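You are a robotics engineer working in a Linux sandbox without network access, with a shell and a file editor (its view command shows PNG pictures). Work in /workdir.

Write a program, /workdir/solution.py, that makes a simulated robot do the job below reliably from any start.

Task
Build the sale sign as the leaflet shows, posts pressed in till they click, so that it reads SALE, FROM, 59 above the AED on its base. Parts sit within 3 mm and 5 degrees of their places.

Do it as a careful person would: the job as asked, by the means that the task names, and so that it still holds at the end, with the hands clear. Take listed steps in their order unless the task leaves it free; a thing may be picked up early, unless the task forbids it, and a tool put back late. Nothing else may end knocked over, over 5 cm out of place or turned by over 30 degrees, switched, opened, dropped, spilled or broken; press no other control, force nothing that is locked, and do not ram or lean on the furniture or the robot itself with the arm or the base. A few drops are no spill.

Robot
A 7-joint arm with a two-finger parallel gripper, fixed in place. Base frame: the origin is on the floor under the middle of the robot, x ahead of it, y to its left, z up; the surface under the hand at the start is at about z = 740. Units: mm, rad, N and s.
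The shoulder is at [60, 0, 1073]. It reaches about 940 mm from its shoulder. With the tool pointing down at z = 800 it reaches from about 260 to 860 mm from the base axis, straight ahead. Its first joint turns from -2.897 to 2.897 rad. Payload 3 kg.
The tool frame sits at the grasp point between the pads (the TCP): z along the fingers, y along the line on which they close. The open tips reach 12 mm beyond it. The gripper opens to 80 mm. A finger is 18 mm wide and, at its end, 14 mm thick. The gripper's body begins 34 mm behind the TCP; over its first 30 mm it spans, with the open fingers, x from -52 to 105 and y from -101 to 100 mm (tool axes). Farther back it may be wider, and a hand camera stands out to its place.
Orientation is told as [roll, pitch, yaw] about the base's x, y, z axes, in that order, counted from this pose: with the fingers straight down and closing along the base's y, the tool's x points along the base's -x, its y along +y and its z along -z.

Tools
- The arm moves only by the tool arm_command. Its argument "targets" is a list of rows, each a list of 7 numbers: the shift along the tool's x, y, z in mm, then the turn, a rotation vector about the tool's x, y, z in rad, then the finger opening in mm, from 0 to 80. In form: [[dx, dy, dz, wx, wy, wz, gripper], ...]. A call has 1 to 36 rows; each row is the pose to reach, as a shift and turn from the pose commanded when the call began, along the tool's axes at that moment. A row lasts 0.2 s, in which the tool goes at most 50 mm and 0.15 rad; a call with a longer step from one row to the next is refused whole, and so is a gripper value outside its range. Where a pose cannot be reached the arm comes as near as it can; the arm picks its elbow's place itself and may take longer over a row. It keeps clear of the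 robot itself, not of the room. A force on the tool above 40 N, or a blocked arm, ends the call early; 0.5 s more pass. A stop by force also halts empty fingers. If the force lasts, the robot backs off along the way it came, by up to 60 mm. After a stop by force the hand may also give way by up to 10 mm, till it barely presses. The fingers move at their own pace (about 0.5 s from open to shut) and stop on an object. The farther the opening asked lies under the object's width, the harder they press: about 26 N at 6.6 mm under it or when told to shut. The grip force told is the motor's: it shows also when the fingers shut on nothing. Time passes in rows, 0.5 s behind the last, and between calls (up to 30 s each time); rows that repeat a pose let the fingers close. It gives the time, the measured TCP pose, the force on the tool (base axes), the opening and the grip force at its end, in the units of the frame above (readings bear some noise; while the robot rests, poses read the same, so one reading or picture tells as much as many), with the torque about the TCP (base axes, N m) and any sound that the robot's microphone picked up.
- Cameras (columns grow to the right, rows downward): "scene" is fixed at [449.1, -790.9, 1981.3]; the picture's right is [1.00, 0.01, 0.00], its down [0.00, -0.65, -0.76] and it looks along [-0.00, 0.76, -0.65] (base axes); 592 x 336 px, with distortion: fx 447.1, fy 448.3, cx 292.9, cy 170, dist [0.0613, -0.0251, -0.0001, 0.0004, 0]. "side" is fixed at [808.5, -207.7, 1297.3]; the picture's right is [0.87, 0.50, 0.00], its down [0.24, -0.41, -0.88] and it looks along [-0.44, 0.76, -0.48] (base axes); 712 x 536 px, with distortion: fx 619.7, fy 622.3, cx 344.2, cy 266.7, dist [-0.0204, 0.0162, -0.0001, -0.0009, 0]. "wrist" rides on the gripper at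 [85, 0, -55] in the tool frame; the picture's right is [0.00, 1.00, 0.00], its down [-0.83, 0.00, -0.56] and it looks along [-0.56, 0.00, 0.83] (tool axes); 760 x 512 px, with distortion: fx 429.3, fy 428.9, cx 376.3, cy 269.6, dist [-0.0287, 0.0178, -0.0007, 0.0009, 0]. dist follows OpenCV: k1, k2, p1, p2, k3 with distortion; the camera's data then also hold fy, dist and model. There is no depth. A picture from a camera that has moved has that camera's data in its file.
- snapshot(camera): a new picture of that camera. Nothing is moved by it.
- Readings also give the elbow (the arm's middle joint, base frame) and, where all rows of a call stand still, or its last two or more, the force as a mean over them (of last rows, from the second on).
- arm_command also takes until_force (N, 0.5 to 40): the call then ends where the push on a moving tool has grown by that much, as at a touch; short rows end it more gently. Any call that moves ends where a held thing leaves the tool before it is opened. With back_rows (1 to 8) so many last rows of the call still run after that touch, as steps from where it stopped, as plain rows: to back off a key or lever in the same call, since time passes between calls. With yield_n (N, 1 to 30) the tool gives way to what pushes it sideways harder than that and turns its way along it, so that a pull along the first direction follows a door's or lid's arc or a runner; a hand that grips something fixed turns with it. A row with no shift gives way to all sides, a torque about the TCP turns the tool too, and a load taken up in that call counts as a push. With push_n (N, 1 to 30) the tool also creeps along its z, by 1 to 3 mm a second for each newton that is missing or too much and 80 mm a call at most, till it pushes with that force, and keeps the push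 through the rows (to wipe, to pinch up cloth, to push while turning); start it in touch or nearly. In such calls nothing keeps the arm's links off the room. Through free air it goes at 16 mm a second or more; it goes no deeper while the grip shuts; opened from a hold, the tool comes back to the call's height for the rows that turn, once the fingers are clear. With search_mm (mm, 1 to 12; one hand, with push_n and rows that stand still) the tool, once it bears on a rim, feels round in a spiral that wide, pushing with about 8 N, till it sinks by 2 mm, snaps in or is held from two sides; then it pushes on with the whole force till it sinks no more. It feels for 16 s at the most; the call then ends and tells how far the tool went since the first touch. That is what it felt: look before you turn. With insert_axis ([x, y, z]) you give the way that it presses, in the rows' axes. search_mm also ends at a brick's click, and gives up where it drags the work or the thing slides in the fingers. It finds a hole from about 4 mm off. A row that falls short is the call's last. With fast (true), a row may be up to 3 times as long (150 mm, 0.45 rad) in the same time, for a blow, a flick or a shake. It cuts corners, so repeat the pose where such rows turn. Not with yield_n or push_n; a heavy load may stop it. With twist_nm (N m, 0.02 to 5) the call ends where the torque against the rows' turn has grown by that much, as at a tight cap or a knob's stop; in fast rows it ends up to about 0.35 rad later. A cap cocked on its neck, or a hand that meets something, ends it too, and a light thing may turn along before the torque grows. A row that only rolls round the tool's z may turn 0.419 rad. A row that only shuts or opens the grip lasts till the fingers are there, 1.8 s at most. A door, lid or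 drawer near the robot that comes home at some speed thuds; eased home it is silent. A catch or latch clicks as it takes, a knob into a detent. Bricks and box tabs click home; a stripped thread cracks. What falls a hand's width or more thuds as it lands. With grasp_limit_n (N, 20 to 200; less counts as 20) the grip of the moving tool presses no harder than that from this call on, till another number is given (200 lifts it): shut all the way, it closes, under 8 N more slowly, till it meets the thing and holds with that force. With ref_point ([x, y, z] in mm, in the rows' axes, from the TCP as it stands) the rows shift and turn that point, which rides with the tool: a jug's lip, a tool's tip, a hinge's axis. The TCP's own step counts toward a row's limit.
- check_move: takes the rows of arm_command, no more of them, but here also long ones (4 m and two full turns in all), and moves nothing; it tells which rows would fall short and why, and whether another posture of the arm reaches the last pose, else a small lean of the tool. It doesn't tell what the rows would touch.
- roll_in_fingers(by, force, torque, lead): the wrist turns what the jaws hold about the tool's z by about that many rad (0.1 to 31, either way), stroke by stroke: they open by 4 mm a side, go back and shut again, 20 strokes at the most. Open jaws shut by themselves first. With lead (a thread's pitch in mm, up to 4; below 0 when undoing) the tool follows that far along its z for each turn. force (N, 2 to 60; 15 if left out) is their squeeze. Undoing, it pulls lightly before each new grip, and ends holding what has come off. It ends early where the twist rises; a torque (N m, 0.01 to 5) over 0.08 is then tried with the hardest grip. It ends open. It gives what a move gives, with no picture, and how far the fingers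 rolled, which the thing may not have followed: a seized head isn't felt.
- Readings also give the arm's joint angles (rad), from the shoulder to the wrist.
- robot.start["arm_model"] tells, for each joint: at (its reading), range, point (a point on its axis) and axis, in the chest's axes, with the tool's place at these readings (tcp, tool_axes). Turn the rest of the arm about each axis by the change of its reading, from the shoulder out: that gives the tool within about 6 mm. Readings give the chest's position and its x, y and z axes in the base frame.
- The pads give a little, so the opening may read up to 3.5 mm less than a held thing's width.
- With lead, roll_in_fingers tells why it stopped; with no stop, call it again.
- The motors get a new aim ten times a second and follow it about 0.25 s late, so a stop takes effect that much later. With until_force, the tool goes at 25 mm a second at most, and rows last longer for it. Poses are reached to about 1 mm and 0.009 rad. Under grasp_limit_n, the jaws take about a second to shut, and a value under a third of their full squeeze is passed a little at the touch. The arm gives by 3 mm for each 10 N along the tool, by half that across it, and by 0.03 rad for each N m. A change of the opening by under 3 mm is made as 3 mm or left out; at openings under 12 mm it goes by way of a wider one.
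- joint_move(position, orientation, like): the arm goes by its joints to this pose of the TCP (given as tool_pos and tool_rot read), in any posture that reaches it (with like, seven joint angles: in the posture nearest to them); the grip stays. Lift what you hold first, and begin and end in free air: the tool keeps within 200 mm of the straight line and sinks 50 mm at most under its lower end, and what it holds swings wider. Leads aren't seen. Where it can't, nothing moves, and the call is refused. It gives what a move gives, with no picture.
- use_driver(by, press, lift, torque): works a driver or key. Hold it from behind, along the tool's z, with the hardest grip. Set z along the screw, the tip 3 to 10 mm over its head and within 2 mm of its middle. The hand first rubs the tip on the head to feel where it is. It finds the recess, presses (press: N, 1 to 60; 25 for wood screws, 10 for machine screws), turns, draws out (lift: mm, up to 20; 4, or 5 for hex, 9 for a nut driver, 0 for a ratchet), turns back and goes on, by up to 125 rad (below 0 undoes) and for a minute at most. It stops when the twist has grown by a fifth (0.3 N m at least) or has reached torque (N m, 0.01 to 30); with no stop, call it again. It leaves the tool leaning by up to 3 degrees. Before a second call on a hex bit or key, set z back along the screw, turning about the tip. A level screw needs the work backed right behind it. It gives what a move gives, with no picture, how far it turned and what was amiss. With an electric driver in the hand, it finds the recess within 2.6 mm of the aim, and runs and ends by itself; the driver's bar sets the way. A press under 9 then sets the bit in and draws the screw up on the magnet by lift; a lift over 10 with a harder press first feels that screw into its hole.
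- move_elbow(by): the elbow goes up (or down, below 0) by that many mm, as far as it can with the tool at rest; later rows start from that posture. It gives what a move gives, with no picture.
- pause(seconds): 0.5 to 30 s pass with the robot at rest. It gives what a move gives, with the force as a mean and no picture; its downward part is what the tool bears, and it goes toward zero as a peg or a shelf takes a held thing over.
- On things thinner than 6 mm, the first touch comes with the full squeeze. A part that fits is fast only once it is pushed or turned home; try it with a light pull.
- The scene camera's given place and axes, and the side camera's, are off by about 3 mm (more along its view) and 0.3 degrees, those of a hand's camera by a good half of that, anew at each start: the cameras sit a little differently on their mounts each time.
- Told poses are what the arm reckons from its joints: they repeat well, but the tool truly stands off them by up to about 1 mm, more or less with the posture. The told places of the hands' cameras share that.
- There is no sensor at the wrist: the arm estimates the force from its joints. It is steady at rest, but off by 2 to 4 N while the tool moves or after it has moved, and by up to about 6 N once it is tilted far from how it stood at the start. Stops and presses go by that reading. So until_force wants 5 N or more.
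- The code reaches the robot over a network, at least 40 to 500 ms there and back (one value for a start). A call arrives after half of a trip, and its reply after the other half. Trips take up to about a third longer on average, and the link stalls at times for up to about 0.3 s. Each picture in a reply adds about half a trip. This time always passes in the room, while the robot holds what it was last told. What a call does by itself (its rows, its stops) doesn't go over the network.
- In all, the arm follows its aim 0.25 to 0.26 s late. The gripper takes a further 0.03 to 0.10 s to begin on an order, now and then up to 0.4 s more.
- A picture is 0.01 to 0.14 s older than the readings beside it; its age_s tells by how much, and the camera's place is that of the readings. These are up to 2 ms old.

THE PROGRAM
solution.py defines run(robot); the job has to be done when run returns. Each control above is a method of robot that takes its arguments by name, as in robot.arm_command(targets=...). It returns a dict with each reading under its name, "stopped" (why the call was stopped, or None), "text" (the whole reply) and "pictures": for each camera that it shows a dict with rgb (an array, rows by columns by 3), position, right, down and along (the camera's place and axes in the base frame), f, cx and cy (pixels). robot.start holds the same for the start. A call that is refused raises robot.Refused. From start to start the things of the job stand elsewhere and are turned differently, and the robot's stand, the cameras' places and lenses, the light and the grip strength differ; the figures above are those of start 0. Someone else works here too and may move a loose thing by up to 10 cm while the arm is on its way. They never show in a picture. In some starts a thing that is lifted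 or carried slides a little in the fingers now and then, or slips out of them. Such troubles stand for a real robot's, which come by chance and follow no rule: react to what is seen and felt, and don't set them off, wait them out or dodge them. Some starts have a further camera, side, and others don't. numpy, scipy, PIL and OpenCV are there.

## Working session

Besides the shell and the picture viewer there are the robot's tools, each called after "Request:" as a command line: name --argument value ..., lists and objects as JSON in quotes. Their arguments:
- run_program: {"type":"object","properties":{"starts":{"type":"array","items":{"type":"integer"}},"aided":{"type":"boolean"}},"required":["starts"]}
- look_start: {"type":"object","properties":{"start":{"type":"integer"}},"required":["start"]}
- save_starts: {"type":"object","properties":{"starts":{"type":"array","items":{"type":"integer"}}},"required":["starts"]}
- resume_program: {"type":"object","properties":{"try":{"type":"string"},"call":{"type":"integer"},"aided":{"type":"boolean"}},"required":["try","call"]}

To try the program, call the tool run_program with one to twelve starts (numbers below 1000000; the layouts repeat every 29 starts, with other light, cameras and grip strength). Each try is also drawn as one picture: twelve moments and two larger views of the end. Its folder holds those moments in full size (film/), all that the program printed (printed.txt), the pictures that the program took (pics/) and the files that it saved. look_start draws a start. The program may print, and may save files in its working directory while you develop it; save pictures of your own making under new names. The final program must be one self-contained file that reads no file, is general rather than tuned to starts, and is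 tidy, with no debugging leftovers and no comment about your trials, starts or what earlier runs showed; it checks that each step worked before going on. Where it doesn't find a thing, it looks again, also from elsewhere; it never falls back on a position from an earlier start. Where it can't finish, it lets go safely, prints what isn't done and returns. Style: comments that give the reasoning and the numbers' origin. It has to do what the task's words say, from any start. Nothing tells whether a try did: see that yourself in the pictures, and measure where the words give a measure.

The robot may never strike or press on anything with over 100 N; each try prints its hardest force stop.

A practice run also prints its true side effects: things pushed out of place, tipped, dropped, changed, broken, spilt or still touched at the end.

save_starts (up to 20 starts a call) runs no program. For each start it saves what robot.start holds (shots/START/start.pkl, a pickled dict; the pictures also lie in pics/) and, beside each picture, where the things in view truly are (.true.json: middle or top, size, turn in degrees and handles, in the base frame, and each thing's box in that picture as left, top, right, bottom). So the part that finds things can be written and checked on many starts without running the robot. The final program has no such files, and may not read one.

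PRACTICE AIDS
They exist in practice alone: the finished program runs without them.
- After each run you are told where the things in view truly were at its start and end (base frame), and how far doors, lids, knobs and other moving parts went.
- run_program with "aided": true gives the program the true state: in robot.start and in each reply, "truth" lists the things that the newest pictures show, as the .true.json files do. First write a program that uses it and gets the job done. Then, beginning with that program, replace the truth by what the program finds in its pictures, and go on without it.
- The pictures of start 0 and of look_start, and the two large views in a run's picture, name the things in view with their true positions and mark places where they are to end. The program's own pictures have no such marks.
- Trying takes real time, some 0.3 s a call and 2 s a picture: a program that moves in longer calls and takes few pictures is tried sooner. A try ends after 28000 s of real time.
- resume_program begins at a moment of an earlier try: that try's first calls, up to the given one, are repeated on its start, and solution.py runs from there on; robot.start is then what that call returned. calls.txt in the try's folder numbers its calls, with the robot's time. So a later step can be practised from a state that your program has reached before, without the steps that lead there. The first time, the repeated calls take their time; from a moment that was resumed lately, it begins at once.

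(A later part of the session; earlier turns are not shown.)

```bash
cd /workdir && cat src/80_job.py
```

```text
# ----------------------------------------------------------------------------
# The job
# ----------------------------------------------------------------------------

def nudges(reach, across_only):
    """Offsets at which to feel for an opening, the nearest first. It takes a part from 1 mm off, so 1.5 mm apart do."""
    steps = np.arange(-4, 5)
    points = grid([0] if across_only else steps, steps) @ ([[1.5, 0], [0, 1.5]] if across_only else [[1.5, 0], [0.75, 1.3]])
    points = points[norm(points, axis=1) < reach]
    return points[np.lexsort((np.arctan2(*points.T), norm(points, axis=1).round(1)))]


class Job:
    def __init__(self, robot):
        self.arm, self.scene = Arm(robot), Scene()
        self.kinematics = Kinematics(robot.start)
        self.planner = Planner(self.kinematics, self.scene)
        self.mount = np.eye(4)
        self.load = None        # the part in the hand
        self.gripped = None     # its pose there, as it was taken
        self.sides = []         # where the camera saw the middle between the pads, along the tool's y
        self.targets = []       # (step, place): where it is to go, and failing that, where else
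        self.homes = {}         # where things stood before they were slid
        self.bumps = 0
        self.steps, self.done = [], []

    # ---- getting about

    def look(self):
        view = View(self.arm.picture(), self.arm.opening, self.mount)
        keep(self, view)  #DBG
        return view

    def unload(self, on=None, local=None):
        """The load is out of the hand: in a known place, or else lost."""
        part, self.load = self.load, None
        for thing in self.scene.things():
            thing.vouched = False
        part.held, part.lost = False, on is None
        part.on, part.local = on, self.arm.T @ part.local if local is None else local

    def went(self, arrived):
        """Checks a move, and that the load is still there."""
        arm, part, why = self.arm, self.load, self.arm.stopped
        if part and "left the tool" in (why or ""):
            arm.rest(1.5)       # till the fingers have shut
        if part and arm.opening < 1.2:
            self.unload()
            raise Trouble(f"the {part.name} slipped out of the fingers")
        if not arrived:
            # Something is not as it was thought to be: all that is near the hand is looked at anew.
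            self.bumps += 1
            if self.bumps > 5:
                raise GiveUp("the arm keeps meeting something")
            for thing in self.scene.fixtures():
                thing.lost |= thing is not part and not thing.on and norm(thing.T[:2, 3] - arm.T[:2, 3]) < 250
            raise Trouble(f"a move ended early ({why})")

    def travel(self, goal, posture):
        arm, forward = self.arm, self.kinematics.forward
        load = carry(self.load.T, self.load.shape.skin) if self.load else None
        way = self.kinematics.route(arm.q, posture, max(arm.grip, arm.opening), self.scene.things(but=[self.load]), load)
        if way is None:
            self.planner.spurned.append(goal)
            raise Trouble("there is no free way")
        log("way", len(way), [round(forward(q)[0][2, 3]) for q in way], posture)  #DBG
        rise, sink = (forward(way[i])[0][:3, 3] - forward(q)[0][:3, 3] for i, q in ((0, arm.q), (-1, posture)))
        if norm(rise) > 10:
            self.went(arm.move(at(*rise) @ arm.aim))
        mishap(self, "carry", way)  #DBG
        for start, end in zip(way, way[1:]):
            # In short pieces a joint move keeps to the way that was checked. An upright hand may spin freely.
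            lean = norm(forward(np.array([start, end]))[:, :2, 2], axis=1).max()
            pieces = int((abs(end - start) * np.r_[np.ones(6), 1.5 * lean]).max() / 0.9) + 1
            for q in np.linspace(start, end, pieces + 1)[1:]:
                _STATE["leg"] = (arm.q, q)  #DBG
                try:
                    self.went(arm.jump(at(*sink) @ goal if np.allclose(q, way[-1]) else forward(q)[0], q))
                except arm.robot.Refused as refusal:
                    self.planner.spurned.append(goal)
                    raise Trouble(f"a move was refused ({refusal})") from refusal
        if norm(sink) > 10:
            self.went(arm.move(goal, 15, until_force=15))
        else:
            arm.rest()
            self.went(True)

    def view_of(self, point, bearings, slants, distances):
        """A picture of a point from the first of these bearings that can be had, or None."""
        spot = self.planner.viewpoint(np.array(point), bearings, slants, distances, max(self.arm.grip, self.arm.opening), self.load)
        if spot is None:
            return None
        self.travel(*spot)
        return self.look()

    def bearing(self, point):
        return np.arctan2(*(point[:2] - self.kinematics.shoulder[:2])[::-1])

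    def views_round(self, point, distances, turns=(0, 1.3, -1.3)):
        """Pictures of a point from several sides."""
        views = [self.view_of(point, self.bearing(point) + turn + np.array([0, -0.3, 0.3, -0.6]) * (np.sign(turn) or 1),
                              (0.45, 0.3, 0.6), distances) for turn in turns]
        return [view for view in views if view]

    def sweeps(self):
        """Overviews of all that is in reach; if asked for more, from farther out and round.

        They are taken from high above, which is clear of all things on the table, found or not.
        """
        for bearings, radius, height in (((1.35, 0.95, 0.55, 0.15, -0.25), 440, 550), ((-0.7, -0.1, 0.35, 0.75, 1.15, 1.6), 560, 480)):
            views, things = [], self.scene.things(but=[self.load])
            for bearing in bearings:
                T = at(*self.kinematics.shoulder[:2], yaw=bearing) @ hand_pose(radius, 0, TABLE + height, pitch=-0.05)
                found = hand_room([T], 80, things)[0] > 20 and self.kinematics.follow([T], things)
                if found:
                    self.travel(T, found[1][0])
                    views.append(self.look())
            yield views

    # ---- finding things

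    def survey(self):
        scene, views = self.scene, [self.look()]
        if self.arm.T[2, 3] < TABLE + 450:
            self.went(self.arm.move(raised(self.arm.aim, 100)))
        for more in self.sweeps():
            views += more
            scene.leaflet = find_leaflet(views)
            missing = [t for t in (scene.base, scene.rack, scene.holder, scene.bar) if t.local is None and not scene.locate(views, t)]
            scene.room.local = find_table(views, self.kinematics.shoulder, scene.fixtures())
            if scene.leaflet and not missing:
                break
        if missing:
            raise Trouble("cannot find the " + ", ".join(thing.name for thing in missing))
        views += self.calibrate()
        for view in views:
            view.mount = self.mount
        for thing in (scene.rack, scene.holder, scene.bar):
            scene.refine(views, thing, 8, 1.5)
        compare(self)  #DBG
        return True

    def calibrate(self):
        """Views of the base from all round show how the camera truly sits on the hand, and which side is the front."""
        scene, base = self.scene, self.scene.base
        middle, views = carry(base.T, [0, 0, 20]), []
        sides = yaw_of(base.T) + np.pi / 2 * np.arange(4)
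        for side in sorted(sides, key=lambda b: wrap(b - self.bearing(middle) - 0.785)):
            views.append(self.view_of(middle, side + np.array([0, 0.3, -0.3, 0.6, -0.6]), (0.5, 0.35, 0.2), (290, 330, 250, 380)))
        views = [view for view in views if view]
        if len(views) < 2:
            raise Trouble("cannot get views of the base")
        scene.refine(views, base, 8, 2)
        share, _ = fit_edges(views, [base], ON_TABLE, scene.things(), (8, 6, 4, 3, 2, 2), (2, 2, 2, 0.004, 0.004, 0.004))
        log("mount", len(views), share, untwist(views[0].mount) * (1, 1, 1, 1e3, 1e3, 1e3))  #DBG
        if share < 0.45 or not scene.face_base(views):
            base.lost = True
            raise Trouble("cannot make out the base")
        self.mount = views[0].mount
        return views

    def read_cards(self):
        rack = self.scene.rack
        for turn in (0, 0.4, -0.4):
            bearings = yaw_of(rack.T) + np.pi / 2 + turn + np.array([0, 0.25, -0.25, 0.5, -0.5])
            view = self.view_of(carry(rack.T, [0, 40, 50]), bearings, (0.85, 0.7), (330, 400, 470))
            if view:
                self.check(view, rack)
                if self.scene.read_numbers([view]):
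                    return True
        raise Trouble("cannot read the cards")

    def check(self, view, thing):
        """Measures a thing anew. If it is not about where it was, it will have to be looked for."""
        before, scene = thing.T, self.scene
        share = scene.refine([view], thing, 4, 1) if thing in (scene.base, scene.holder, scene.rack) else scene.refine_part([view], thing)
        log("check", thing.name, share, untwist(inv(before) @ thing.T) * (1, 1, 1, 1e3, 1e3, 1e3))  #DBG
        if share < (0.5 if thing.on or thing in (scene.holder, scene.rack) else 0.38):       # black or bare metal shows fewer edges
            thing.T, thing.lost = before, not thing.vouched
            if thing.lost:
                raise Trouble(f"the {thing.name} is not where it was")

    def find_again(self, thing):
        """Looks for a thing that stands on the table near where it was, from one side after the other."""
        last, middle, views = thing.T, thing.T[:3, 3], []
        for turn in (0, 0.7, -0.7):
            views += self.views_round(middle, (480, 420, 540), [turn])
            if views and self.scene.locate(views, thing, lambda x, y: np.hypot(x - middle[0], y - middle[1]) < 160):
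                log("found again", thing.name, thing.T[:3, 3] - middle)  #DBG
                break
        else:
            if not any(self.scene.locate(views, thing) for views in self.sweeps()):
                raise Trouble(f"cannot find the {thing.name}")
        thing.lost, thing.vouched = False, thing.off(last) < 3

    def search(self, step):
        """Looks for a part that has fallen or moved: round where it was, else all over the table; then from close by."""
        scene, part, arm = self.scene, step.part, self.arm
        last, spot = part.T, carry(part.T, part.shape.middle)
        log("search", part.name, spot)  #DBG
        if not arm.grip:
            arm.jaws(30)
        for place in step.places if part.shape not in POSTS else ():      # over its place, it may have fallen right in
            if norm(carry(scene.base.T @ place, part.shape.middle)[:2] - spot[:2]) < 10 and self.verify(step, place):
                return
        guesses = [last] + [other.carrier.T @ place for other, place in self.targets[:3] if other.part is part and other.carrier is not TABLE_TOP]

        def found(views):
            if len(views) < 2:
                return False
            scene.review(views, but=part)
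            part.on, part.local = None, None
            share = find_fallen(views, part, scene.things(), guesses)
            log("found", len(views), share, part.local is not None and carry(part.T, (part.shape.low + part.shape.high) / 2), true_of(part))  #DBG
            if share < 0.4:
                part.local = last
            return share >= 0.4

        wide = [self.views_round(np.r_[spot[:2], TABLE + 20], (430, 380, 480))]
        for views in itertools.chain(wide, self.sweeps()):
            if found(views):
                guesses = [part.T]
                close = self.views_round(carry(part.T, part.shape.middle), (270, 310, 360, 420))
                if found(close if len(close) > 1 else close + views):
                    break
        else:
            raise GiveUp(f"cannot find the {part.name}")
        part.lost, self.planner.spurned = False, []
        if part is scene.bar:       # its holes go right through, so either side may be up
            part.T = max(part.T @ half_turns(BAR), key=lambda T: T[2, 2])
        scene.lay_flat(close, part)
        if part.shape in CARDS:
            scene.orient(close + views, part)
            if not part.read and abs(part.T[2, 1]) < 0.5:       # it stands, so its front can be looked at
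                behind = np.arctan2(*part.T[1::-1, 1]) + np.array([0, 0.4, -0.4, 0.8, -0.8])
                view = self.view_of(carry(part.T, part.shape.middle), behind, (0.7, 0.55), (300, 380))
                scene.orient(close + [view] * bool(view), part)
        part.vouched = any(part.off(last @ turn) < 4 for turn in half_turns(part.shape))
        if part.read:
            scene.seat(part)
        for place in step.places if part.read and part.shape not in POSTS else ():
            if part.off(scene.base.T @ place) < 3:
                self.accept(part, place)
        log("lies", part.on and part.on.name, part.read, part.T[2, :3], carry(part.T, part.shape.middle))  #DBG

    # ---- sliding things within reach

    def slide(self, thing, plan):
        descent, opening, goal = plan
        arm, handle = self.arm, inv(thing.T) @ descent.end
        self.homes.setdefault(thing, thing.T)
        log("slide", thing.name, carry(goal, thing.shape.middle) - carry(thing.T, thing.shape.middle), opening, descent.end[:3, 2])  #DBG
        arm.jaws(opening)
        self.travel(descent.top, descent.posture)
        if opening:
            self.check(self.look(), thing)
        self.went(arm.move(thing.T @ handle, 8, until_force=10))
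        if opening:
            arm.shut(gently=False)
            arm.move(goal @ inv(thing.T) @ arm.aim, 6)
        else:
            arm.lower(12, 6)
            arm.wipe(goal @ inv(thing.T) @ arm.aim, 8)
        log("slid", arm.T[:3, 3], arm.force, arm.opening)  #DBG
        thing.T, thing.lost = goal, True
        arm.jaws(opening)
        self.went(arm.move(raised(arm.aim, 30)))

    def make_room(self, thing, good, neighbours=()):
        """Slides a thing till good() holds; if it is hemmed in, one of the neighbours gives way first."""
        planner = self.planner
        plan = planner.shift(thing, good)
        if plan:
            return self.slide(thing, plan)
        for other in neighbours:
            with self.scene.supposing():
                other.local = None
                ideal = planner.shift(thing, good)
            aside = ideal and planner.shift(other, lambda: planner.shift(thing, good, [ideal[-1]]))
            if aside:
                return self.slide(other, aside)
        raise GiveUp(f"the {thing.name} cannot be brought within reach")

    def arrange(self):
        """The base and the bar are brought within reach first, while nothing stands in the way."""
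        scene, planner, steps = self.scene, self.planner, self.steps
        if not planner.placeable(steps):
            return self.make_room(scene.base, lambda: planner.placeable(steps, 8), [scene.bar])
        good = functools.partial(planner.all_roomy, steps[-1:], steps[:-1])
        plan = not good() and planner.shift(scene.bar, good)
< truncated lines 291-300 >
                    raise GiveUp(f"the {thing.name} cannot be slid back")
                return self.slide(thing, plan)
        return True

    # ---- taking and placing

    def plan(self, step, later):
        """The next transfer for the step's part. If it is out of reach, it is slid nearer instead."""
        scene, planner, part = self.scene, self.planner, step.part
        step = planner.vacant(step)

        def leaves_room(place):
            with scene.supposing():
                part.on, part.local = scene.base, place
                return planner.possible(later[:2])

        if part is scene.posts[0]:      # the other posts must still be able to go in beside it
            step.places = list(filter(leaves_room, step.places)) or step.places
        as_it_came = part.on or (part is scene.bar and part.T[2, 2] > 0.999)
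        transfer = planner.transfer(step) if as_it_came else planner.detour(step)
        if transfer and not transfer.hopeful and transfer.step.carrier is TABLE_TOP and part is not scene.bar:
            fetch = planner.fetch_store(step) if part.off(part.flat()) < 1 else None
            if fetch:
                return self.slide(*fetch)
        if transfer:
            return transfer
        carrier = part.on or part
        neighbours = [t for t in scene.fixtures() if t not in (carrier, scene.base)]
        if as_it_came:
            steps = [step] + [s for s in later if s.part.on is carrier]
            return self.make_room(carrier, lambda: planner.all_roomy(steps), neighbours)
        return self.make_room(part, lambda: planner.graspable(part), neighbours)

    def take(self, transfer):
        arm, scene, step, grip = self.arm, self.scene, transfer.step, transfer.grip
        part, span, opening = step.part, step.span(grip), step.opening(grip)
        edgewise = part.shape in CARDS and span > 10        # the cards are stiff plates, 3 mm thick
        log("plan", step.carrier.name, transfer.cost, grip[:3, 3], grip[:3, 2], transfer.place[:3, 3], (step.carrier.T @ transfer.place @ grip)[:3, 2])  #DBG
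        arm.jaws(opening)
        if step.carrier is not scene.base or not part.on and part is not scene.bar:
            if step.carrier is not TABLE_TOP:       # a leaning hand will not see where the part goes in
                for view in self.views_round(carry(step.carrier.T @ transfer.place, [0, 0, 0]), (300, 360, 420), [0]):
                    self.check(view, step.carrier)
        try:
            self.travel(transfer.descent.top, transfer.descent.posture)
            view = self.look()
            for thing in filter(None, (part.on, part)):
                self.check(view, thing)
            goal = raised(part.T @ grip, 3 * edgewise)
            above = raised(goal, arm.aim[2, 3] - goal[2, 3])
            if norm(untwist(inv(arm.aim) @ above) * (1, 1, 1, 50, 50, 50)) > 2.5:
                self.went(arm.move(above, 8, until_force=10))
            if not arm.move(goal, 8, until_force=10):
                part.lost = True
                arm.move(above, 8)
                raise Trouble(f"the hand met something at the {part.name}")
        except Trouble:
            self.planner.spurned += [transfer.descent.end] * (not part.on and part is not scene.bar)
            raise
        if edgewise and arm.lower(6, 5, 1):        # the tips feel for the table, and stay just off it
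            arm.move(raised(arm.aim, 0.8))
        view = self.look()
        if part.on:
            scene.refine_part([view], part)
        arm.shut(gently=edgewise)
        if arm.stopped:     # the tips have scraped on something
            arm.move(raised(arm.aim, 0.7))
            arm.shut(gently=edgewise)
        width = arm.opening
        if not 0.85 * span - 1 < width < span + 1.5:
            log("opening", arm.opening)  #DBG
            arm.jaws(opening)
            part.lost = True
            raise Trouble(f"the fingers missed the {part.name}")

        aside = table_step(part, [])
        home = Step(part, part.on, [], [], TENON if part.on is scene.holder else RAIL_TOP - RACK_FLOOR) if part.on else aside
        origin = inv(home.carrier.T) @ part.T
        self.targets = [(step, transfer.place)] * 2 + [(home, origin)] + [(aside, place) for place in self.planner.table_places(part)]
        # Shutting sets the part square between the pads.
        seen = untwist(inv(view.hand) @ part.T @ grip)
        log("grasp off", seen * (1, 1, 1, 1e3, 1e3, 1e3), arm.opening)  #DBG
        self.gripped = twist(seen * (1, 0, 1, 0, 1, 0)) @ inv(grip)
        self.load, part.on, part.held, part.local = part, None, True, self.gripped
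        mishap(self, "lift")  #DBG
        free = not arm.lower(-35, 15, 5)
        self.went(True)
        if not free or (step.carrier is not TABLE_TOP and (abs(arm.opening - width) > 2 or self.slipped(self.look()))):
            print(f"The {part.name} has shifted in the fingers, so it is set down and taken anew.")
            log("SLIPPED")  #DBG
            del self.targets[:2]
            if self.enter(home, origin, 0):
                self.went(arm.move(raised(arm.aim, 30)))

    def slipped(self, view):
        """Measures the load in the hand, and tells whether it has moved there."""
        part = self.load
        part.T = at(y=np.median(self.sides or [0])) @ self.gripped
        share = self.scene.refine_held(view, part)
        if part.shape in POSTS and share > 0.6:
            self.sides.append(carry(part.T @ inv(self.gripped), [0, 0, 30])[1])
        log("load", share, untwist(part.T @ inv(self.gripped)) * (1, 1, 1, 1e3, 1e3, 1e3), part.off(self.gripped))  #DBG
        moved = norm((part.corners() - part.corners(self.gripped))[:, ::2], axis=1).max() > 5
        if moved:
            self.gripped = twist(untwist(part.T @ inv(self.gripped)) * (1, 0, 1, 0, 1, 0)) @ self.gripped
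        return moved

    def put(self, step, place):
        """Takes the load to a place and puts it in. Tells whether that could be done."""
        arm, part, carrier = self.arm, step.part, step.carrier
        for _ in range(3):
            insertion = self.planner.insertion(step, place, inv(self.gripped), lenient=True)
            if insertion is None:
                return False
            self.travel(insertion.top, insertion.posture)
            view = self.look()
            if not self.slipped(view):
                break
        # If the camera looks down, it sees the part and its place together, and their errors cancel.
        sighted = carrier is not TABLE_TOP and min(arm.T[2, 2], view.told[2, 2]) < -0.85
        if not sighted:
            part.T = self.gripped
        for height in (7, 4, 2, 2) if sighted else (4,):
            if sighted:
                self.check(view, carrier)
            goal = raised(carrier.T @ place, step.entry + height)
            off = untwist(inv(goal) @ view.hand @ part.T)
            log("off", off * (1, 1, 1, 1e3, 1e3, 1e3))  #DBG
            if sighted and height < 7 and norm(off[:2]) < 0.7:
                break
            touched = not arm.move(arm.aim @ inv(view.hand) @ goal @ inv(part.T), 3, until_force=8)
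            self.went(True)
            if touched:
                break
            view = self.look()
        entered = self.enter(step, place, insertion.end[2, 3] - (insertion.top[2, 3] - step.entry - 15))
        self.went(arm.move(raised(arm.aim, max(insertion.top[2, 3] - arm.aim[2, 3], 10))))
        return entered

    def enter(self, step, place, slide):
        """Lowers the load from above its entry till `slide` short of its place, feeling about
        where it does not go in at once, and lets go. Tells whether it went in."""
        arm, part, scene = self.arm, step.part, self.scene
        home, post = step.carrier.T @ place, part.shape in POSTS

        def height():
            return part.corners(arm.T @ part.T)[:, 2].min() - part.corners(home)[:, 2].min()

        hover, arm.clicks = arm.aim, 0
        for number, nudge in enumerate(nudges(5 if post or step.carrier is scene.rack else 3.1, step.carrier is scene.rack)):
            if number:
                arm.move(at(*step.carrier.T[:2, :2] @ nudge) @ hover, 3, until_force=12)
            touched = False
            if step.carrier is scene.base and not post:
                # Where a card or the bar catches on a post, it swings in the fingers with hardly any force.
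                touched = arm.lower(height() - step.entry + 9, 8, 3)
                self.went(True)
                if self.slipped(self.look()):
                    return False
            touched = touched or arm.lower(height() - slide + (4 if slide < 1 else 0), 8, 3)
            self.went(True)
            log("down", nudge, touched, height(), slide)  #DBG
            if step.carrier is TABLE_TOP:
                break
            if post and 3 < height() < step.entry - 3.5:      # it has found the mouth, but rubs
                arm.lower(height(), 14, 1.5)
                self.went(True)
            if height() < slide + (4 if step.carrier is scene.base else 0.6 * step.entry):
                break
            hover = raised(hover, max(arm.T[2, 3] + 3 - hover[2, 3], 0))
            self.went(not arm.lower(arm.aim[2, 3] - hover[2, 3], 30, 5))
        else:
            return False
        if post and step.carrier is scene.base:
            if not self.press():
                return False
            self.done.append(part)
        arm.jaws(step.opening(inv(self.gripped)))
        # In the sign, or back where it came from, it is as expected; elsewhere it has to be looked at.
        if step.carrier is scene.base or (step.carrier is not TABLE_TOP and not step.grips):
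            self.unload(step.carrier, place)
        else:
            self.unload(None, home)
        return True

    def press(self):
        """Presses a post till it clicks; that takes 12 to 18 N. If no click is heard, a light pull tells."""
        arm = self.arm
        for force in (20, 28, 35):
            arm.lower(16, force, 1.5)
            self.went(True)
            log("press", force, arm.clicks)  #DBG
            if arm.clicks:
                return True
        arm.move(raised(arm.aim, 2))
        fast = arm.lower(-8, 8, 1)
        if not fast:
            arm.lower(-TENON, 15)
        return fast

    def sign_view(self):
        """A picture of the sign's front."""
        base = self.scene.base
        front = yaw_of(base.T) + np.pi / 2 + np.array([0, 0.35, -0.35, 0.7, -0.7])
        view = self.view_of(carry(base.T, [0, 0, 120]), front, (0.9, 0.75, 0.6, 0.45), (370, 430, 320))
        view = view or self.view_of(carry(base.T, [0, 0, 120]), front + np.pi, (0.9, 0.75, 0.6, 0.45), (370, 430, 320))
        if view is None:
            raise Trouble("cannot get a view of the sign")
        self.check(view, base)
        return view

    def verify(self, step, place):
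        """Looks whether a card or the bar sits in its place."""
        part, view = step.part, self.sign_view()
        with self.scene.supposing():
            part.on, part.local = self.scene.base, place
            seated = self.scene.seated(view, part)
        if seated:
            self.accept(part, place)
        return seated

    def accept(self, part, place):
        part.on, part.local, part.lost = self.scene.base, place, False
        self.done.append(part)

    def advance(self, step, later):
        """Does the next thing that the step's part needs. Tells whether it is in its place."""
        part = step.part
        if part.held:
            if not self.targets:
                raise GiveUp(f"the {part.name} cannot be put down")
            if not self.put(*self.targets[0]):
                del self.targets[0]
        elif part.lost:
            self.search(step)
        elif part.on is self.scene.base:
            part.lost = not self.verify(step, part.local)
        else:
            transfer = self.plan(step, later)
            if transfer:
                self.take(transfer)
        return part in self.done

    def persist(self, action, tries, part=None):
        """Repeats an action till it tells that it is done. Things that have moved are found again first."""
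        reason = "it took too many tries"
        for _ in range(tries):
            try:
                for thing in self.scene.fixtures():
                    if thing.lost and thing is not part:
                        self.find_again(thing)
                if action():
                    return
            except Trouble as trouble:
                if reason != str(trouble):
                    print(f"Trying again: {trouble}.")
                reason = str(trouble)
                log("TROUBLE", trouble)  #DBG
        raise GiveUp(reason)

    def inspect(self):
        """A last look at the whole sign, which also leaves the hand clear of it."""
        view = self.sign_view()
        self.done = [part for part in self.done if self.scene.seated(view, part)]
        return True

    def build(self):
        scene, base = self.scene, self.scene.base
        self.persist(self.survey, 3)
        self.persist(self.read_cards, 3)
        five, nine = (next(card for card in scene.numbers if card.name == name) for name in "59")
        outer = (-POST_X, POST_X)
        # In the leaflet's order. Each card comes to stand on the one below it.
        self.steps = [post_step(scene.posts[0], base, outer), post_step(scene.posts[1], base, [0]), post_step(scene.posts[2], base, outer),
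                      card_step(five, base, -POST_X / 2, 0), card_step(nine, base, POST_X / 2, 0),
                      card_step(scene.strips[0], base, 0, 100), card_step(scene.strips[1], base, 0, 140), bar_step(scene.bar, base)]
        self.persist(self.arrange, 8)
        for i, step in enumerate(self.steps):
            log("==", step.part.name)  #DBG
            self.persist(functools.partial(self.advance, step, self.steps[i + 1:]), 40, step.part)
        self.persist(self.tidy, 6)
        self.persist(self.inspect, 3)

    def withdraw(self):
        """Ends safely: what is still held is set down, and the hand goes up."""
        for target in [target for target in self.targets if target[0].carrier is not self.scene.base][:5]:
            with contextlib.suppress(Trouble, GiveUp):
                if self.load:
                    self.put(*target)
        if self.load:
            self.arm.lower(300, 8, 5)
        self.arm.jaws(40)
        self.arm.lower(-120, 15, 5)


def run(robot):
    job = Job(robot)
    try:
        job.build()
    except (GiveUp, robot.Refused) as reason:
        print(f"Cannot go on: {reason}.")
        log("GIVEUP", reason)  #DBG
        job.look()  #DBG
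        job.withdraw()
    finally:  #DBG
        finish()  #DBG
    missing = [step.part.name for step in job.steps if step.part not in job.done] if job.steps else ["all parts"]
    print("Not in place: " + ", ".join(missing) + "." if missing else "The sign is built.")
```

```bash
cd /workdir && cat src/50_plan.py src/60_steps.py | cut -c1-220 | head -330
```

```text
# ----------------------------------------------------------------------------
# Where the arm can go
# ----------------------------------------------------------------------------

# The hand in the tool frame, from its description and from pictures of it.
HAND = skin([box(21, 103, (-34, -66)), box(29, 103, (-66, -105)), box(38, 95, (-105, -150)),   # body
             box((-53, -28), 35, (-40, -80)),                           # the box on its back
             box((72, 110), 15, (-46, -84)), box((28, 85), 8, (-66, -100))], 8)     # camera and stalk
TABLE_TOP = Thing("table", Shape([box(1, 1, 1)]), at(z=TABLE))
TABLE_TOP.shape.hull = TABLE_TOP.shape.boxes = np.array([box(2000, 2000, (-300, 0))])


def distance(points, things, most=120.0, exact=False):
    """From each point to the nearest of the things, up to a limit; below 0 inside one. Unless exact, slots count as filled."""
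    flat = points.reshape(-1, 3)
    nearest = np.full(len(flat), float(most))
    for thing in things:
        p = carry(inv(thing.T), flat)
        hull = thing.shape.boxes if exact else thing.shape.hull
        near = np.nonzero(((p > hull[:, 0].min(0) - nearest.max()) & (p < hull[:, 1].max(0) + nearest.max())).all(1))[0]
        for low, high in hull:
            beyond = np.maximum(low - p[near], p[near] - high)
            nearest[near] = np.minimum(nearest[near], norm(np.maximum(beyond, 0), axis=1) + np.minimum(beyond.max(1), 0))
    return nearest.reshape(points.shape[:-1])


def room(poses, points, things):
    """For each pose, the least distance of points that ride with it from the things."""
    return distance(carry(np.array(poses), points), things, 30).min(1)


def hand_room(poses, opening, things):
    """Room left once the hand is given 4 mm and the fingers, which have to come close, 1 mm."""
    things = things + [TABLE_TOP]
    return np.minimum(room(poses, HAND, things) - 4, room(poses, skin(finger_boxes(opening), 6), things) - 1)


def line(A, B, step=20.0):
    """Poses from A to B, both included."""
    change = untwist(inv(A) @ B)
    count = int(max(norm(change[:3]), norm(change[3:]) * 150) / step) + 2
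    return [A @ twist(change * share) for share in np.linspace(0, 1, count)]


class Kinematics:
    """The arm as robot.start["arm_model"] describes it, for many postures at once."""

    def __init__(self, start):
        model = start["arm_model"]
        chest = pose(start["chest position"], np.array(start["chest axes"]).T)
        self.zero = np.array(model["at"])
        self.low, self.high = np.array(model["range"]).T + [[0.05], [-0.05]]
        self.low[3] = 0.72          # the elbow is straight at 0.47; stopping here costs 6 mm of reach
        self.low[5] = 0.25          # at 0 the fifth and seventh axes are parallel, and the wrist loses a freedom
        self.point = carry(chest, model["point"])
        self.axis = np.array(model["axis"]) @ chest[:3, :3].T
        self.axis /= norm(self.axis, axis=1, keepdims=True)
        self.cross = np.cross(np.eye(3)[None], self.axis[:, None])
        self.tool = chest @ pose(model["tcp"], np.array(model["tool_axes"]).T)
        self.shoulder = self.point[1]
        # A table of the wrist's three joints, and how each entry turns the tool.
        self.bends = grid(*np.linspace(self.low, self.high, 16).T[4:])
        self.bent = self.forward(np.c_[np.tile(self.zero[:4], (len(self.bends), 1)), self.bends])[:, :3, :3].reshape(-1, 9)
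        # Balls (link, middle, radius) round elbow, forearm and wrist. The forearm bulges to one side.
        elbow, wrist, tcp = self.point[3], self.point[4], self.tool[:3, 3]
        hinge, forearm, side, back = self.axis[3], self.axis[4], self.axis[5], -self.tool[:3, 2]
        head = tcp + back * ((wrist - tcp) @ back)
        balls = ([(3, elbow + hinge * s, 62) for s in (-55, 0, 55)]
                 + [(4, wrist - forearm * s, 60) for s in (220, 270, 320)]
                 + [(4, wrist - forearm * s + side * out, r) for s, out, r in ((180, 45, 50), (140, 70, 40), (100, 80, 38), (55, 85, 42))]
                 + [(4, wrist + side * s, 52) for s in (-20, 15, 50, 85)]
                 + [(5, (wrist + head) / 2, 52)] + [(5, head + back * s, 50) for s in (-25, 10, 45)]
                 + [(6, tcp + back * s, 48) for s in (125, 150)])
        self.ball_link, self.ball_middle, self.ball_radius = (np.array(column) for column in zip(*balls))

    def links(self, q):
        """How each link has moved since the start: (postures, 7, 4, 4)."""
        turn = (np.atleast_2d(q) - self.zero)[..., None, None]
        R = np.eye(3) + np.sin(turn) * self.cross + (1 - np.cos(turn)) * (self.cross @ self.cross)
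        T = np.zeros(R.shape[:2] + (4, 4))
        T[..., :3, :3], T[..., 3, 3] = R, 1
        T[..., :3, 3] = self.point - (R @ self.point[..., None])[..., 0]
        for j in range(1, 7):
            T[:, j] = T[:, j - 1] @ T[:, j]
        return T

    def forward(self, q):
        return self.links(q)[:, 6] @ self.tool

    def balls(self, q):
        L = self.links(q)[:, self.ball_link]
        return (L[..., :3, :3] @ self.ball_middle[..., None])[..., 0] + L[..., :3, 3]

    def room(self, q, things):
        """Room left once the arm is given 10 mm."""
        return (distance(self.balls(q), things + [TABLE_TOP]) - self.ball_radius).min(1) - 10

    def solve(self, goal, seeds):
        """The least change of each seed that reaches the goal, and which of them do."""
        q = np.clip(np.atleast_2d(seeds), self.low, self.high)
        for _ in range(25):
            L = self.links(q)
            T = L[:, 6] @ self.tool
            turn = Rotation.from_matrix(goal[:3, :3] @ T[:, :3, :3].transpose(0, 2, 1)).as_rotvec()
            miss = np.c_[(goal[:3, 3] - T[:, :3, 3]) / 300, turn]       # 300 mm weigh as 1 rad
            good = norm(miss, axis=1) < 1e-3
            if good.all():
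                break
            axis = (L[..., :3, :3] @ self.axis[..., None])[..., 0]
            point = (L[..., :3, :3] @ self.point[..., None])[..., 0] + L[..., :3, 3]
            J = np.concatenate([np.cross(axis, T[:, None, :3, 3] - point) / 300, axis], 2)
            for _ in range(2):      # the second time without the joints that push on their limits
                step = (J @ np.linalg.solve(J.transpose(0, 2, 1) @ J + 3e-4 * np.eye(6), miss[..., None]))[..., 0]
                J = J * ~(((q <= self.low) & (step < 0)) | ((q >= self.high) & (step > 0)))[..., None]
            q = np.clip(q + step * np.minimum(1, 0.4 / (abs(step).max(1, keepdims=True) + 1e-9)), self.low, self.high)
        return q, good

    def within_reach(self, T):
        """A quick test: shoulder to wrist is 713 mm at most, and the wrist lies 207 behind and 88 beside the TCP."""
        p = carry(inv(T), self.shoulder)
        return np.hypot(np.hypot(p[0], p[1]) - 88, p[2] + 207) < 713

    def seeds(self, T):
        """Postures with the elbow above, swung more or less to either side, and the wrist bent to suit."""
        x, y, z = carry(T, [0, 0, -207]) - self.shoulder
        stretch = np.clip(np.hypot(x, y) / 800, 0.4, 1)
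        q = np.array([[np.arctan2(y, x) - swing * 0.6, 2 * stretch - 1.1 - (z + 50) / 600, swing, 3.9 - 2.9 * stretch, 0, 0, 0]
                      for swing in (0, -0.4, 0.4, -0.8, 0.8, -1.3, 1.3)])
        wanted = self.links(q)[:, 3, :3, :3].transpose(0, 2, 1) @ T[:3, :3]
        q[:, 4:] = self.bends[(wanted.reshape(-1, 9) @ self.bent.T).argmax(1)]
        return q

    def follow(self, poses, things, seeds=None):
        """The best postures along these poses, with their cost; None if out of reach or in collision."""
        if not all(self.within_reach(T) for T in poses):
            return None
        q = self.seeds(poses[0]) if seeds is None else np.atleast_2d(seeds)
        path = np.zeros((len(q), 0, 7))
        for T in poses:
            q, good = self.solve(T, q)
            q, path = q[good], np.concatenate([path, q[:, None]], 1)[good]
            if not len(q):
                return None
        free = self.room(path.reshape(-1, 7), things).reshape(len(q), -1).min(1)
        slack = np.minimum(path - self.low, self.high - path).min((1, 2))
        cost = abs(q[:, 2]) + 0.06 * np.maximum(30 - free, 0) + 6 * np.maximum(0.2 - slack, 0) + 1e3 * (free < 0)
        return (cost.min(), path[cost.argmin()]) if cost.min() < 1e3 else None

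    def route(self, q_from, q_to, opening, things, load):
        """A free way between two postures: straight up, over by the joints, straight down.

        Gives the postures of the joint moves; the first lies above q_from and the last above q_to.
        `load` are the points, in the tool frame, of what the hand holds.
        """
        def spare(q):
            poses = self.forward(q)
            free = np.minimum(hand_room(poses, opening, things), self.room(q, things))
            return free if load is None else np.minimum(free, room(poses, load, things + [TABLE_TOP]) - 4)

        def rungs(q):
            """Postures above this one. Far out the arm gets higher if it draws in, and a leaning hand may have to back out."""
            T, ladders = self.forward(q)[0], []
            inward = unit((self.shoulder - T[:3, 3]) * (1, 1, 0))
            for way in (UP, UP + 0.12 * inward, UP + 0.3 * inward, unit(UP - T[:3, 2]), unit(UP + inward), -T[:3, 2]):
                found = [q]
                for height in range(25, 330, 25):
                    above, good = self.solve(at(*height * way) @ T, found[-1])
                    if not good[0]:
                        break
                    found.append(above[0])
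                free = spare(np.array(found))
                blocked = np.cumsum(free < min(free[0], 3) - 2) > 0
                ladders.append([q for q, f, b in zip(found, free, blocked) if f > 10 and not b])
                if len(ladders[-1]) > (6 if len(ladders) < 3 else 2):
                    break
            return max(ladders, key=len)

        def free_between(a, b, margin=10):
            q = np.linspace(a, b, int(abs(b - a) @ (40, 40, 25, 25, 15, 15, 8)) + 2)
            return all(spare(q[k::4]).min() > margin for k in (2, 0, 1, 3) if k < len(q))

        ups, downs = rungs(np.array(q_from)), rungs(np.array(q_to))
        pairs = sorted(itertools.product(*({*range(0, len(rung), 2), len(rung) - 1} - {-1} for rung in (ups, downs))), key=sum)
        for margin, (i, j) in itertools.product((24, 10), pairs):
            if spare(np.array([ups[i], downs[j]])).min() > margin and free_between(ups[i], downs[j], margin):
                return [ups[i], downs[j]]
        # Far out the arm cannot go high, so draw in towards the robot on the way.
        for up, down in zip(ups[-1:] + ups[:1], downs[-1:] + downs[:1]) if ups and downs else ():
            for lean, bend in ((-0.1, 1.5), (-0.3, 1.7), (-0.6, 2.0), (0.1, 1.9)):
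                a, b = ([q[0] + 0.7 * q[2], lean, 0, bend, 0, np.pi - bend + lean, q[6]] for q in (up, down))
                for way in ([up, (np.array(a) + b) / 2, down], [up, a, down], [up, b, down], [up, a, b, down]):
                    way = np.array(way)
                    if all(free_between(p, q) for p, q in zip(way, way[1:])):
                        return list(way)
        return None


# ----------------------------------------------------------------------------
# How each part may be taken and put in
# ----------------------------------------------------------------------------

@dataclasses.dataclass(eq=False)
class Step:
    """One part and where it is to go."""
    part: Thing
    carrier: Thing      # what it goes into or onto
    places: list        # the poses on the carrier that would do
    grips: list         # (cost, tool pose in the part's frame), the cheapest first
    entry: float = 0.0  # how far above its place the part begins to go in
    slide: float = 0.0  # how much of that way it may slide by itself
    gap: float = 20.0   # how much wider than the part the fingers open, to come and to go

    def span(self, grip):
        return abs(grip[:3, 1]).round() @ self.part.shape.size

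    def opening(self, grip):
        return min(self.span(grip) + self.gap, 80.0)


@dataclasses.dataclass
class Stroke:
    """A straight way down: where it begins and ends, and the posture at its beginning."""
    cost: float
    top: np.ndarray
    end: np.ndarray
    posture: np.ndarray


@dataclasses.dataclass
class Transfer:
    """One way to do a step."""
    cost: float
    step: Step
    grip: np.ndarray
    descent: Stroke
    place: np.ndarray
    hopeful: bool = True    # whether the part will get on from there


TILTS = (0, -0.15, 0.15, -0.3, 0.3)     # in the plane of the pads: gains reach or room


def by_cost(grips):
    return sorted(grips, key=lambda grip: grip[0])


def grips_at(height, offsets):
    """Grips from above, either way round. An offset is towards the camera, which then sees that end."""
    return by_cost((abs(tilt) * 8 + cost, at(yaw=flip) @ hand_pose(-offset, 0, height, pitch=tilt))
                   for offset, cost in offsets for tilt in TILTS for flip in (0, np.pi))


def any_grips(part, rough=False):
    """Grips from above on a part that lies any way. With the hand leaning by 45 degrees one way at
    the taking and the other way at the putting, a part gets a quarter turn. In a rough grip the pads
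    are not square to a part that leans; that is good enough to lift it and lay it down elsewhere."""
    grips = []
    for rank in (0, 1):
        frame, half = part.lying(rank)
        up = (part.T @ frame)[2, :3]
        if up[2] < 0.5 or half[1] > 36:
            continue
        lean, flat = -np.arctan2(up[1], up[2]), half[2] < 3
        places = np.linspace(11 - half[0], half[0] - 11, 3 + 2 * int(half[0] / 35))
        for roll in np.linspace(0, np.clip(lean, -0.45, 0.45), 1 + rough * min(int(abs(lean) / 0.06), 3)):
            # The fingers' lowest corner goes this far below the part's top: nearly to the table, or less
            # where something is in the way, or beyond a card that has room under it. A pad is 21 mm long.
            step = half[1] * abs(np.sin(roll))
            depths = (12, 6, 1.8) if flat else (min(2 * half[2] - 3, 27), min(2 * half[2] - 7, 19))
            depths = [depth + step for depth in depths if not flat or depth + 2 * step < 21]
            for x, tilt, flip, (i, depth) in itertools.product(
                    places, (0, -0.4, 0.4, -0.8, 0.8) + (-1.15, 1.15) * int(half[2] > 30), (0, np.pi), enumerate(depths)):
                height = half[2] - depth + 12 * np.cos(tilt) + 9 * abs(np.sin(tilt))
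                cost = rank + 0.3 * i + abs(tilt) * (1.5 if flat else 0.3) + abs(x) / 300 + 2 * abs(roll)
                grips.append((cost, frame @ twist([0, 0, 0, roll, 0, 0]) @ hand_pose(x, 0, height, flip, tilt)))
    return by_cost(grips)


def table_step(part, grips):
    # Where the fingers would meet the table first, the part may fall the last 20 mm.
    return Step(part, TABLE_TOP, [], grips, entry=20, slide=20, gap=13)


def post_step(post, base, sockets):
    # 13 mm below the top, the pads lie fully on the post and the pin stays 8 mm off the hand's body.
    return Step(post, base, [at(x, 0, BASE_TOP, yaw) for x in sockets for yaw in (0, np.pi)],
                grips_at(post.shape.size[2] - 13, [(0, 0)]), entry=TENON)


def card_step(card, base, x, z):
    # The hand cannot follow a card all the way down between the posts. It is let go
    # once both its edges run at least 16 mm deep in their grooves.
    number = card.shape is NUMBER
    offsets = [(0, 0), (4, 0.05), (-4, 0.05), (15, 0.5)] if number else [(15, 0), (0, 0.1), (36, 0.2), (57, 0.6), (-57, 2.5)]
    return Step(card, base, [at(x, 0, BASE_TOP + z)], grips_at(card.shape.size[2] - 7, offsets),
                entry=LONG - z, slide=(SHORT if number else LONG - z) - 16)


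def bar_step(bar, base):
    # The tips stay 3 mm above the table.
    return Step(bar, base, [at(0, 0, BASE_TOP + LONG, yaw) for yaw in (0, np.pi)],
                grips_at(15, [(28, 0), (50, 0.6), (-30, 2.5), (70, 3)]), entry=PIN)


class Planner:
    def __init__(self, kinematics, scene):
        self.kinematics, self.scene = kinematics, scene
        self.spurned = []       # poses that the tool did not get to

    def open_to(self, T):
        return self.kinematics.within_reach(T) and all(norm(untwist(inv(S) @ T) * (1, 1, 1, 30, 30, 30)) > 6 for S in self.spurned)

    def stroke(self, top, end, opening, things, least=0):
        if not (self.open_to(top) and self.open_to(end)) or hand_room([end], opening, things)[0] < least:
            return None
        poses = line(top, end, 25)
        free = hand_room(poses, opening, things).min()
        found = free >= least and self.kinematics.follow(poses, things)
        return Stroke(found[0] + 0.1 * max(5 - free, 0), top, end, found[1][0]) if found else None

    def descent(self, thing, grip, opening, short=0):
        """Down to a grip (or so far short of it), from where the tips are 15 mm above all that stands beside it."""
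        end = raised(thing.T @ grip, short)
        if end[2, 2] > 0.1:
            return None
        neighbours = self.scene.contents(thing.on or thing) + [thing]
        height = max(carry(t.T, t.shape.skin)[:, 2].max() for t in neighbours) + 27
        return self.stroke(raised(end, max(height - end[2, 3], 40)), end, opening, self.scene.things())

    def insertion(self, step, place, grip, lenient=False):
```

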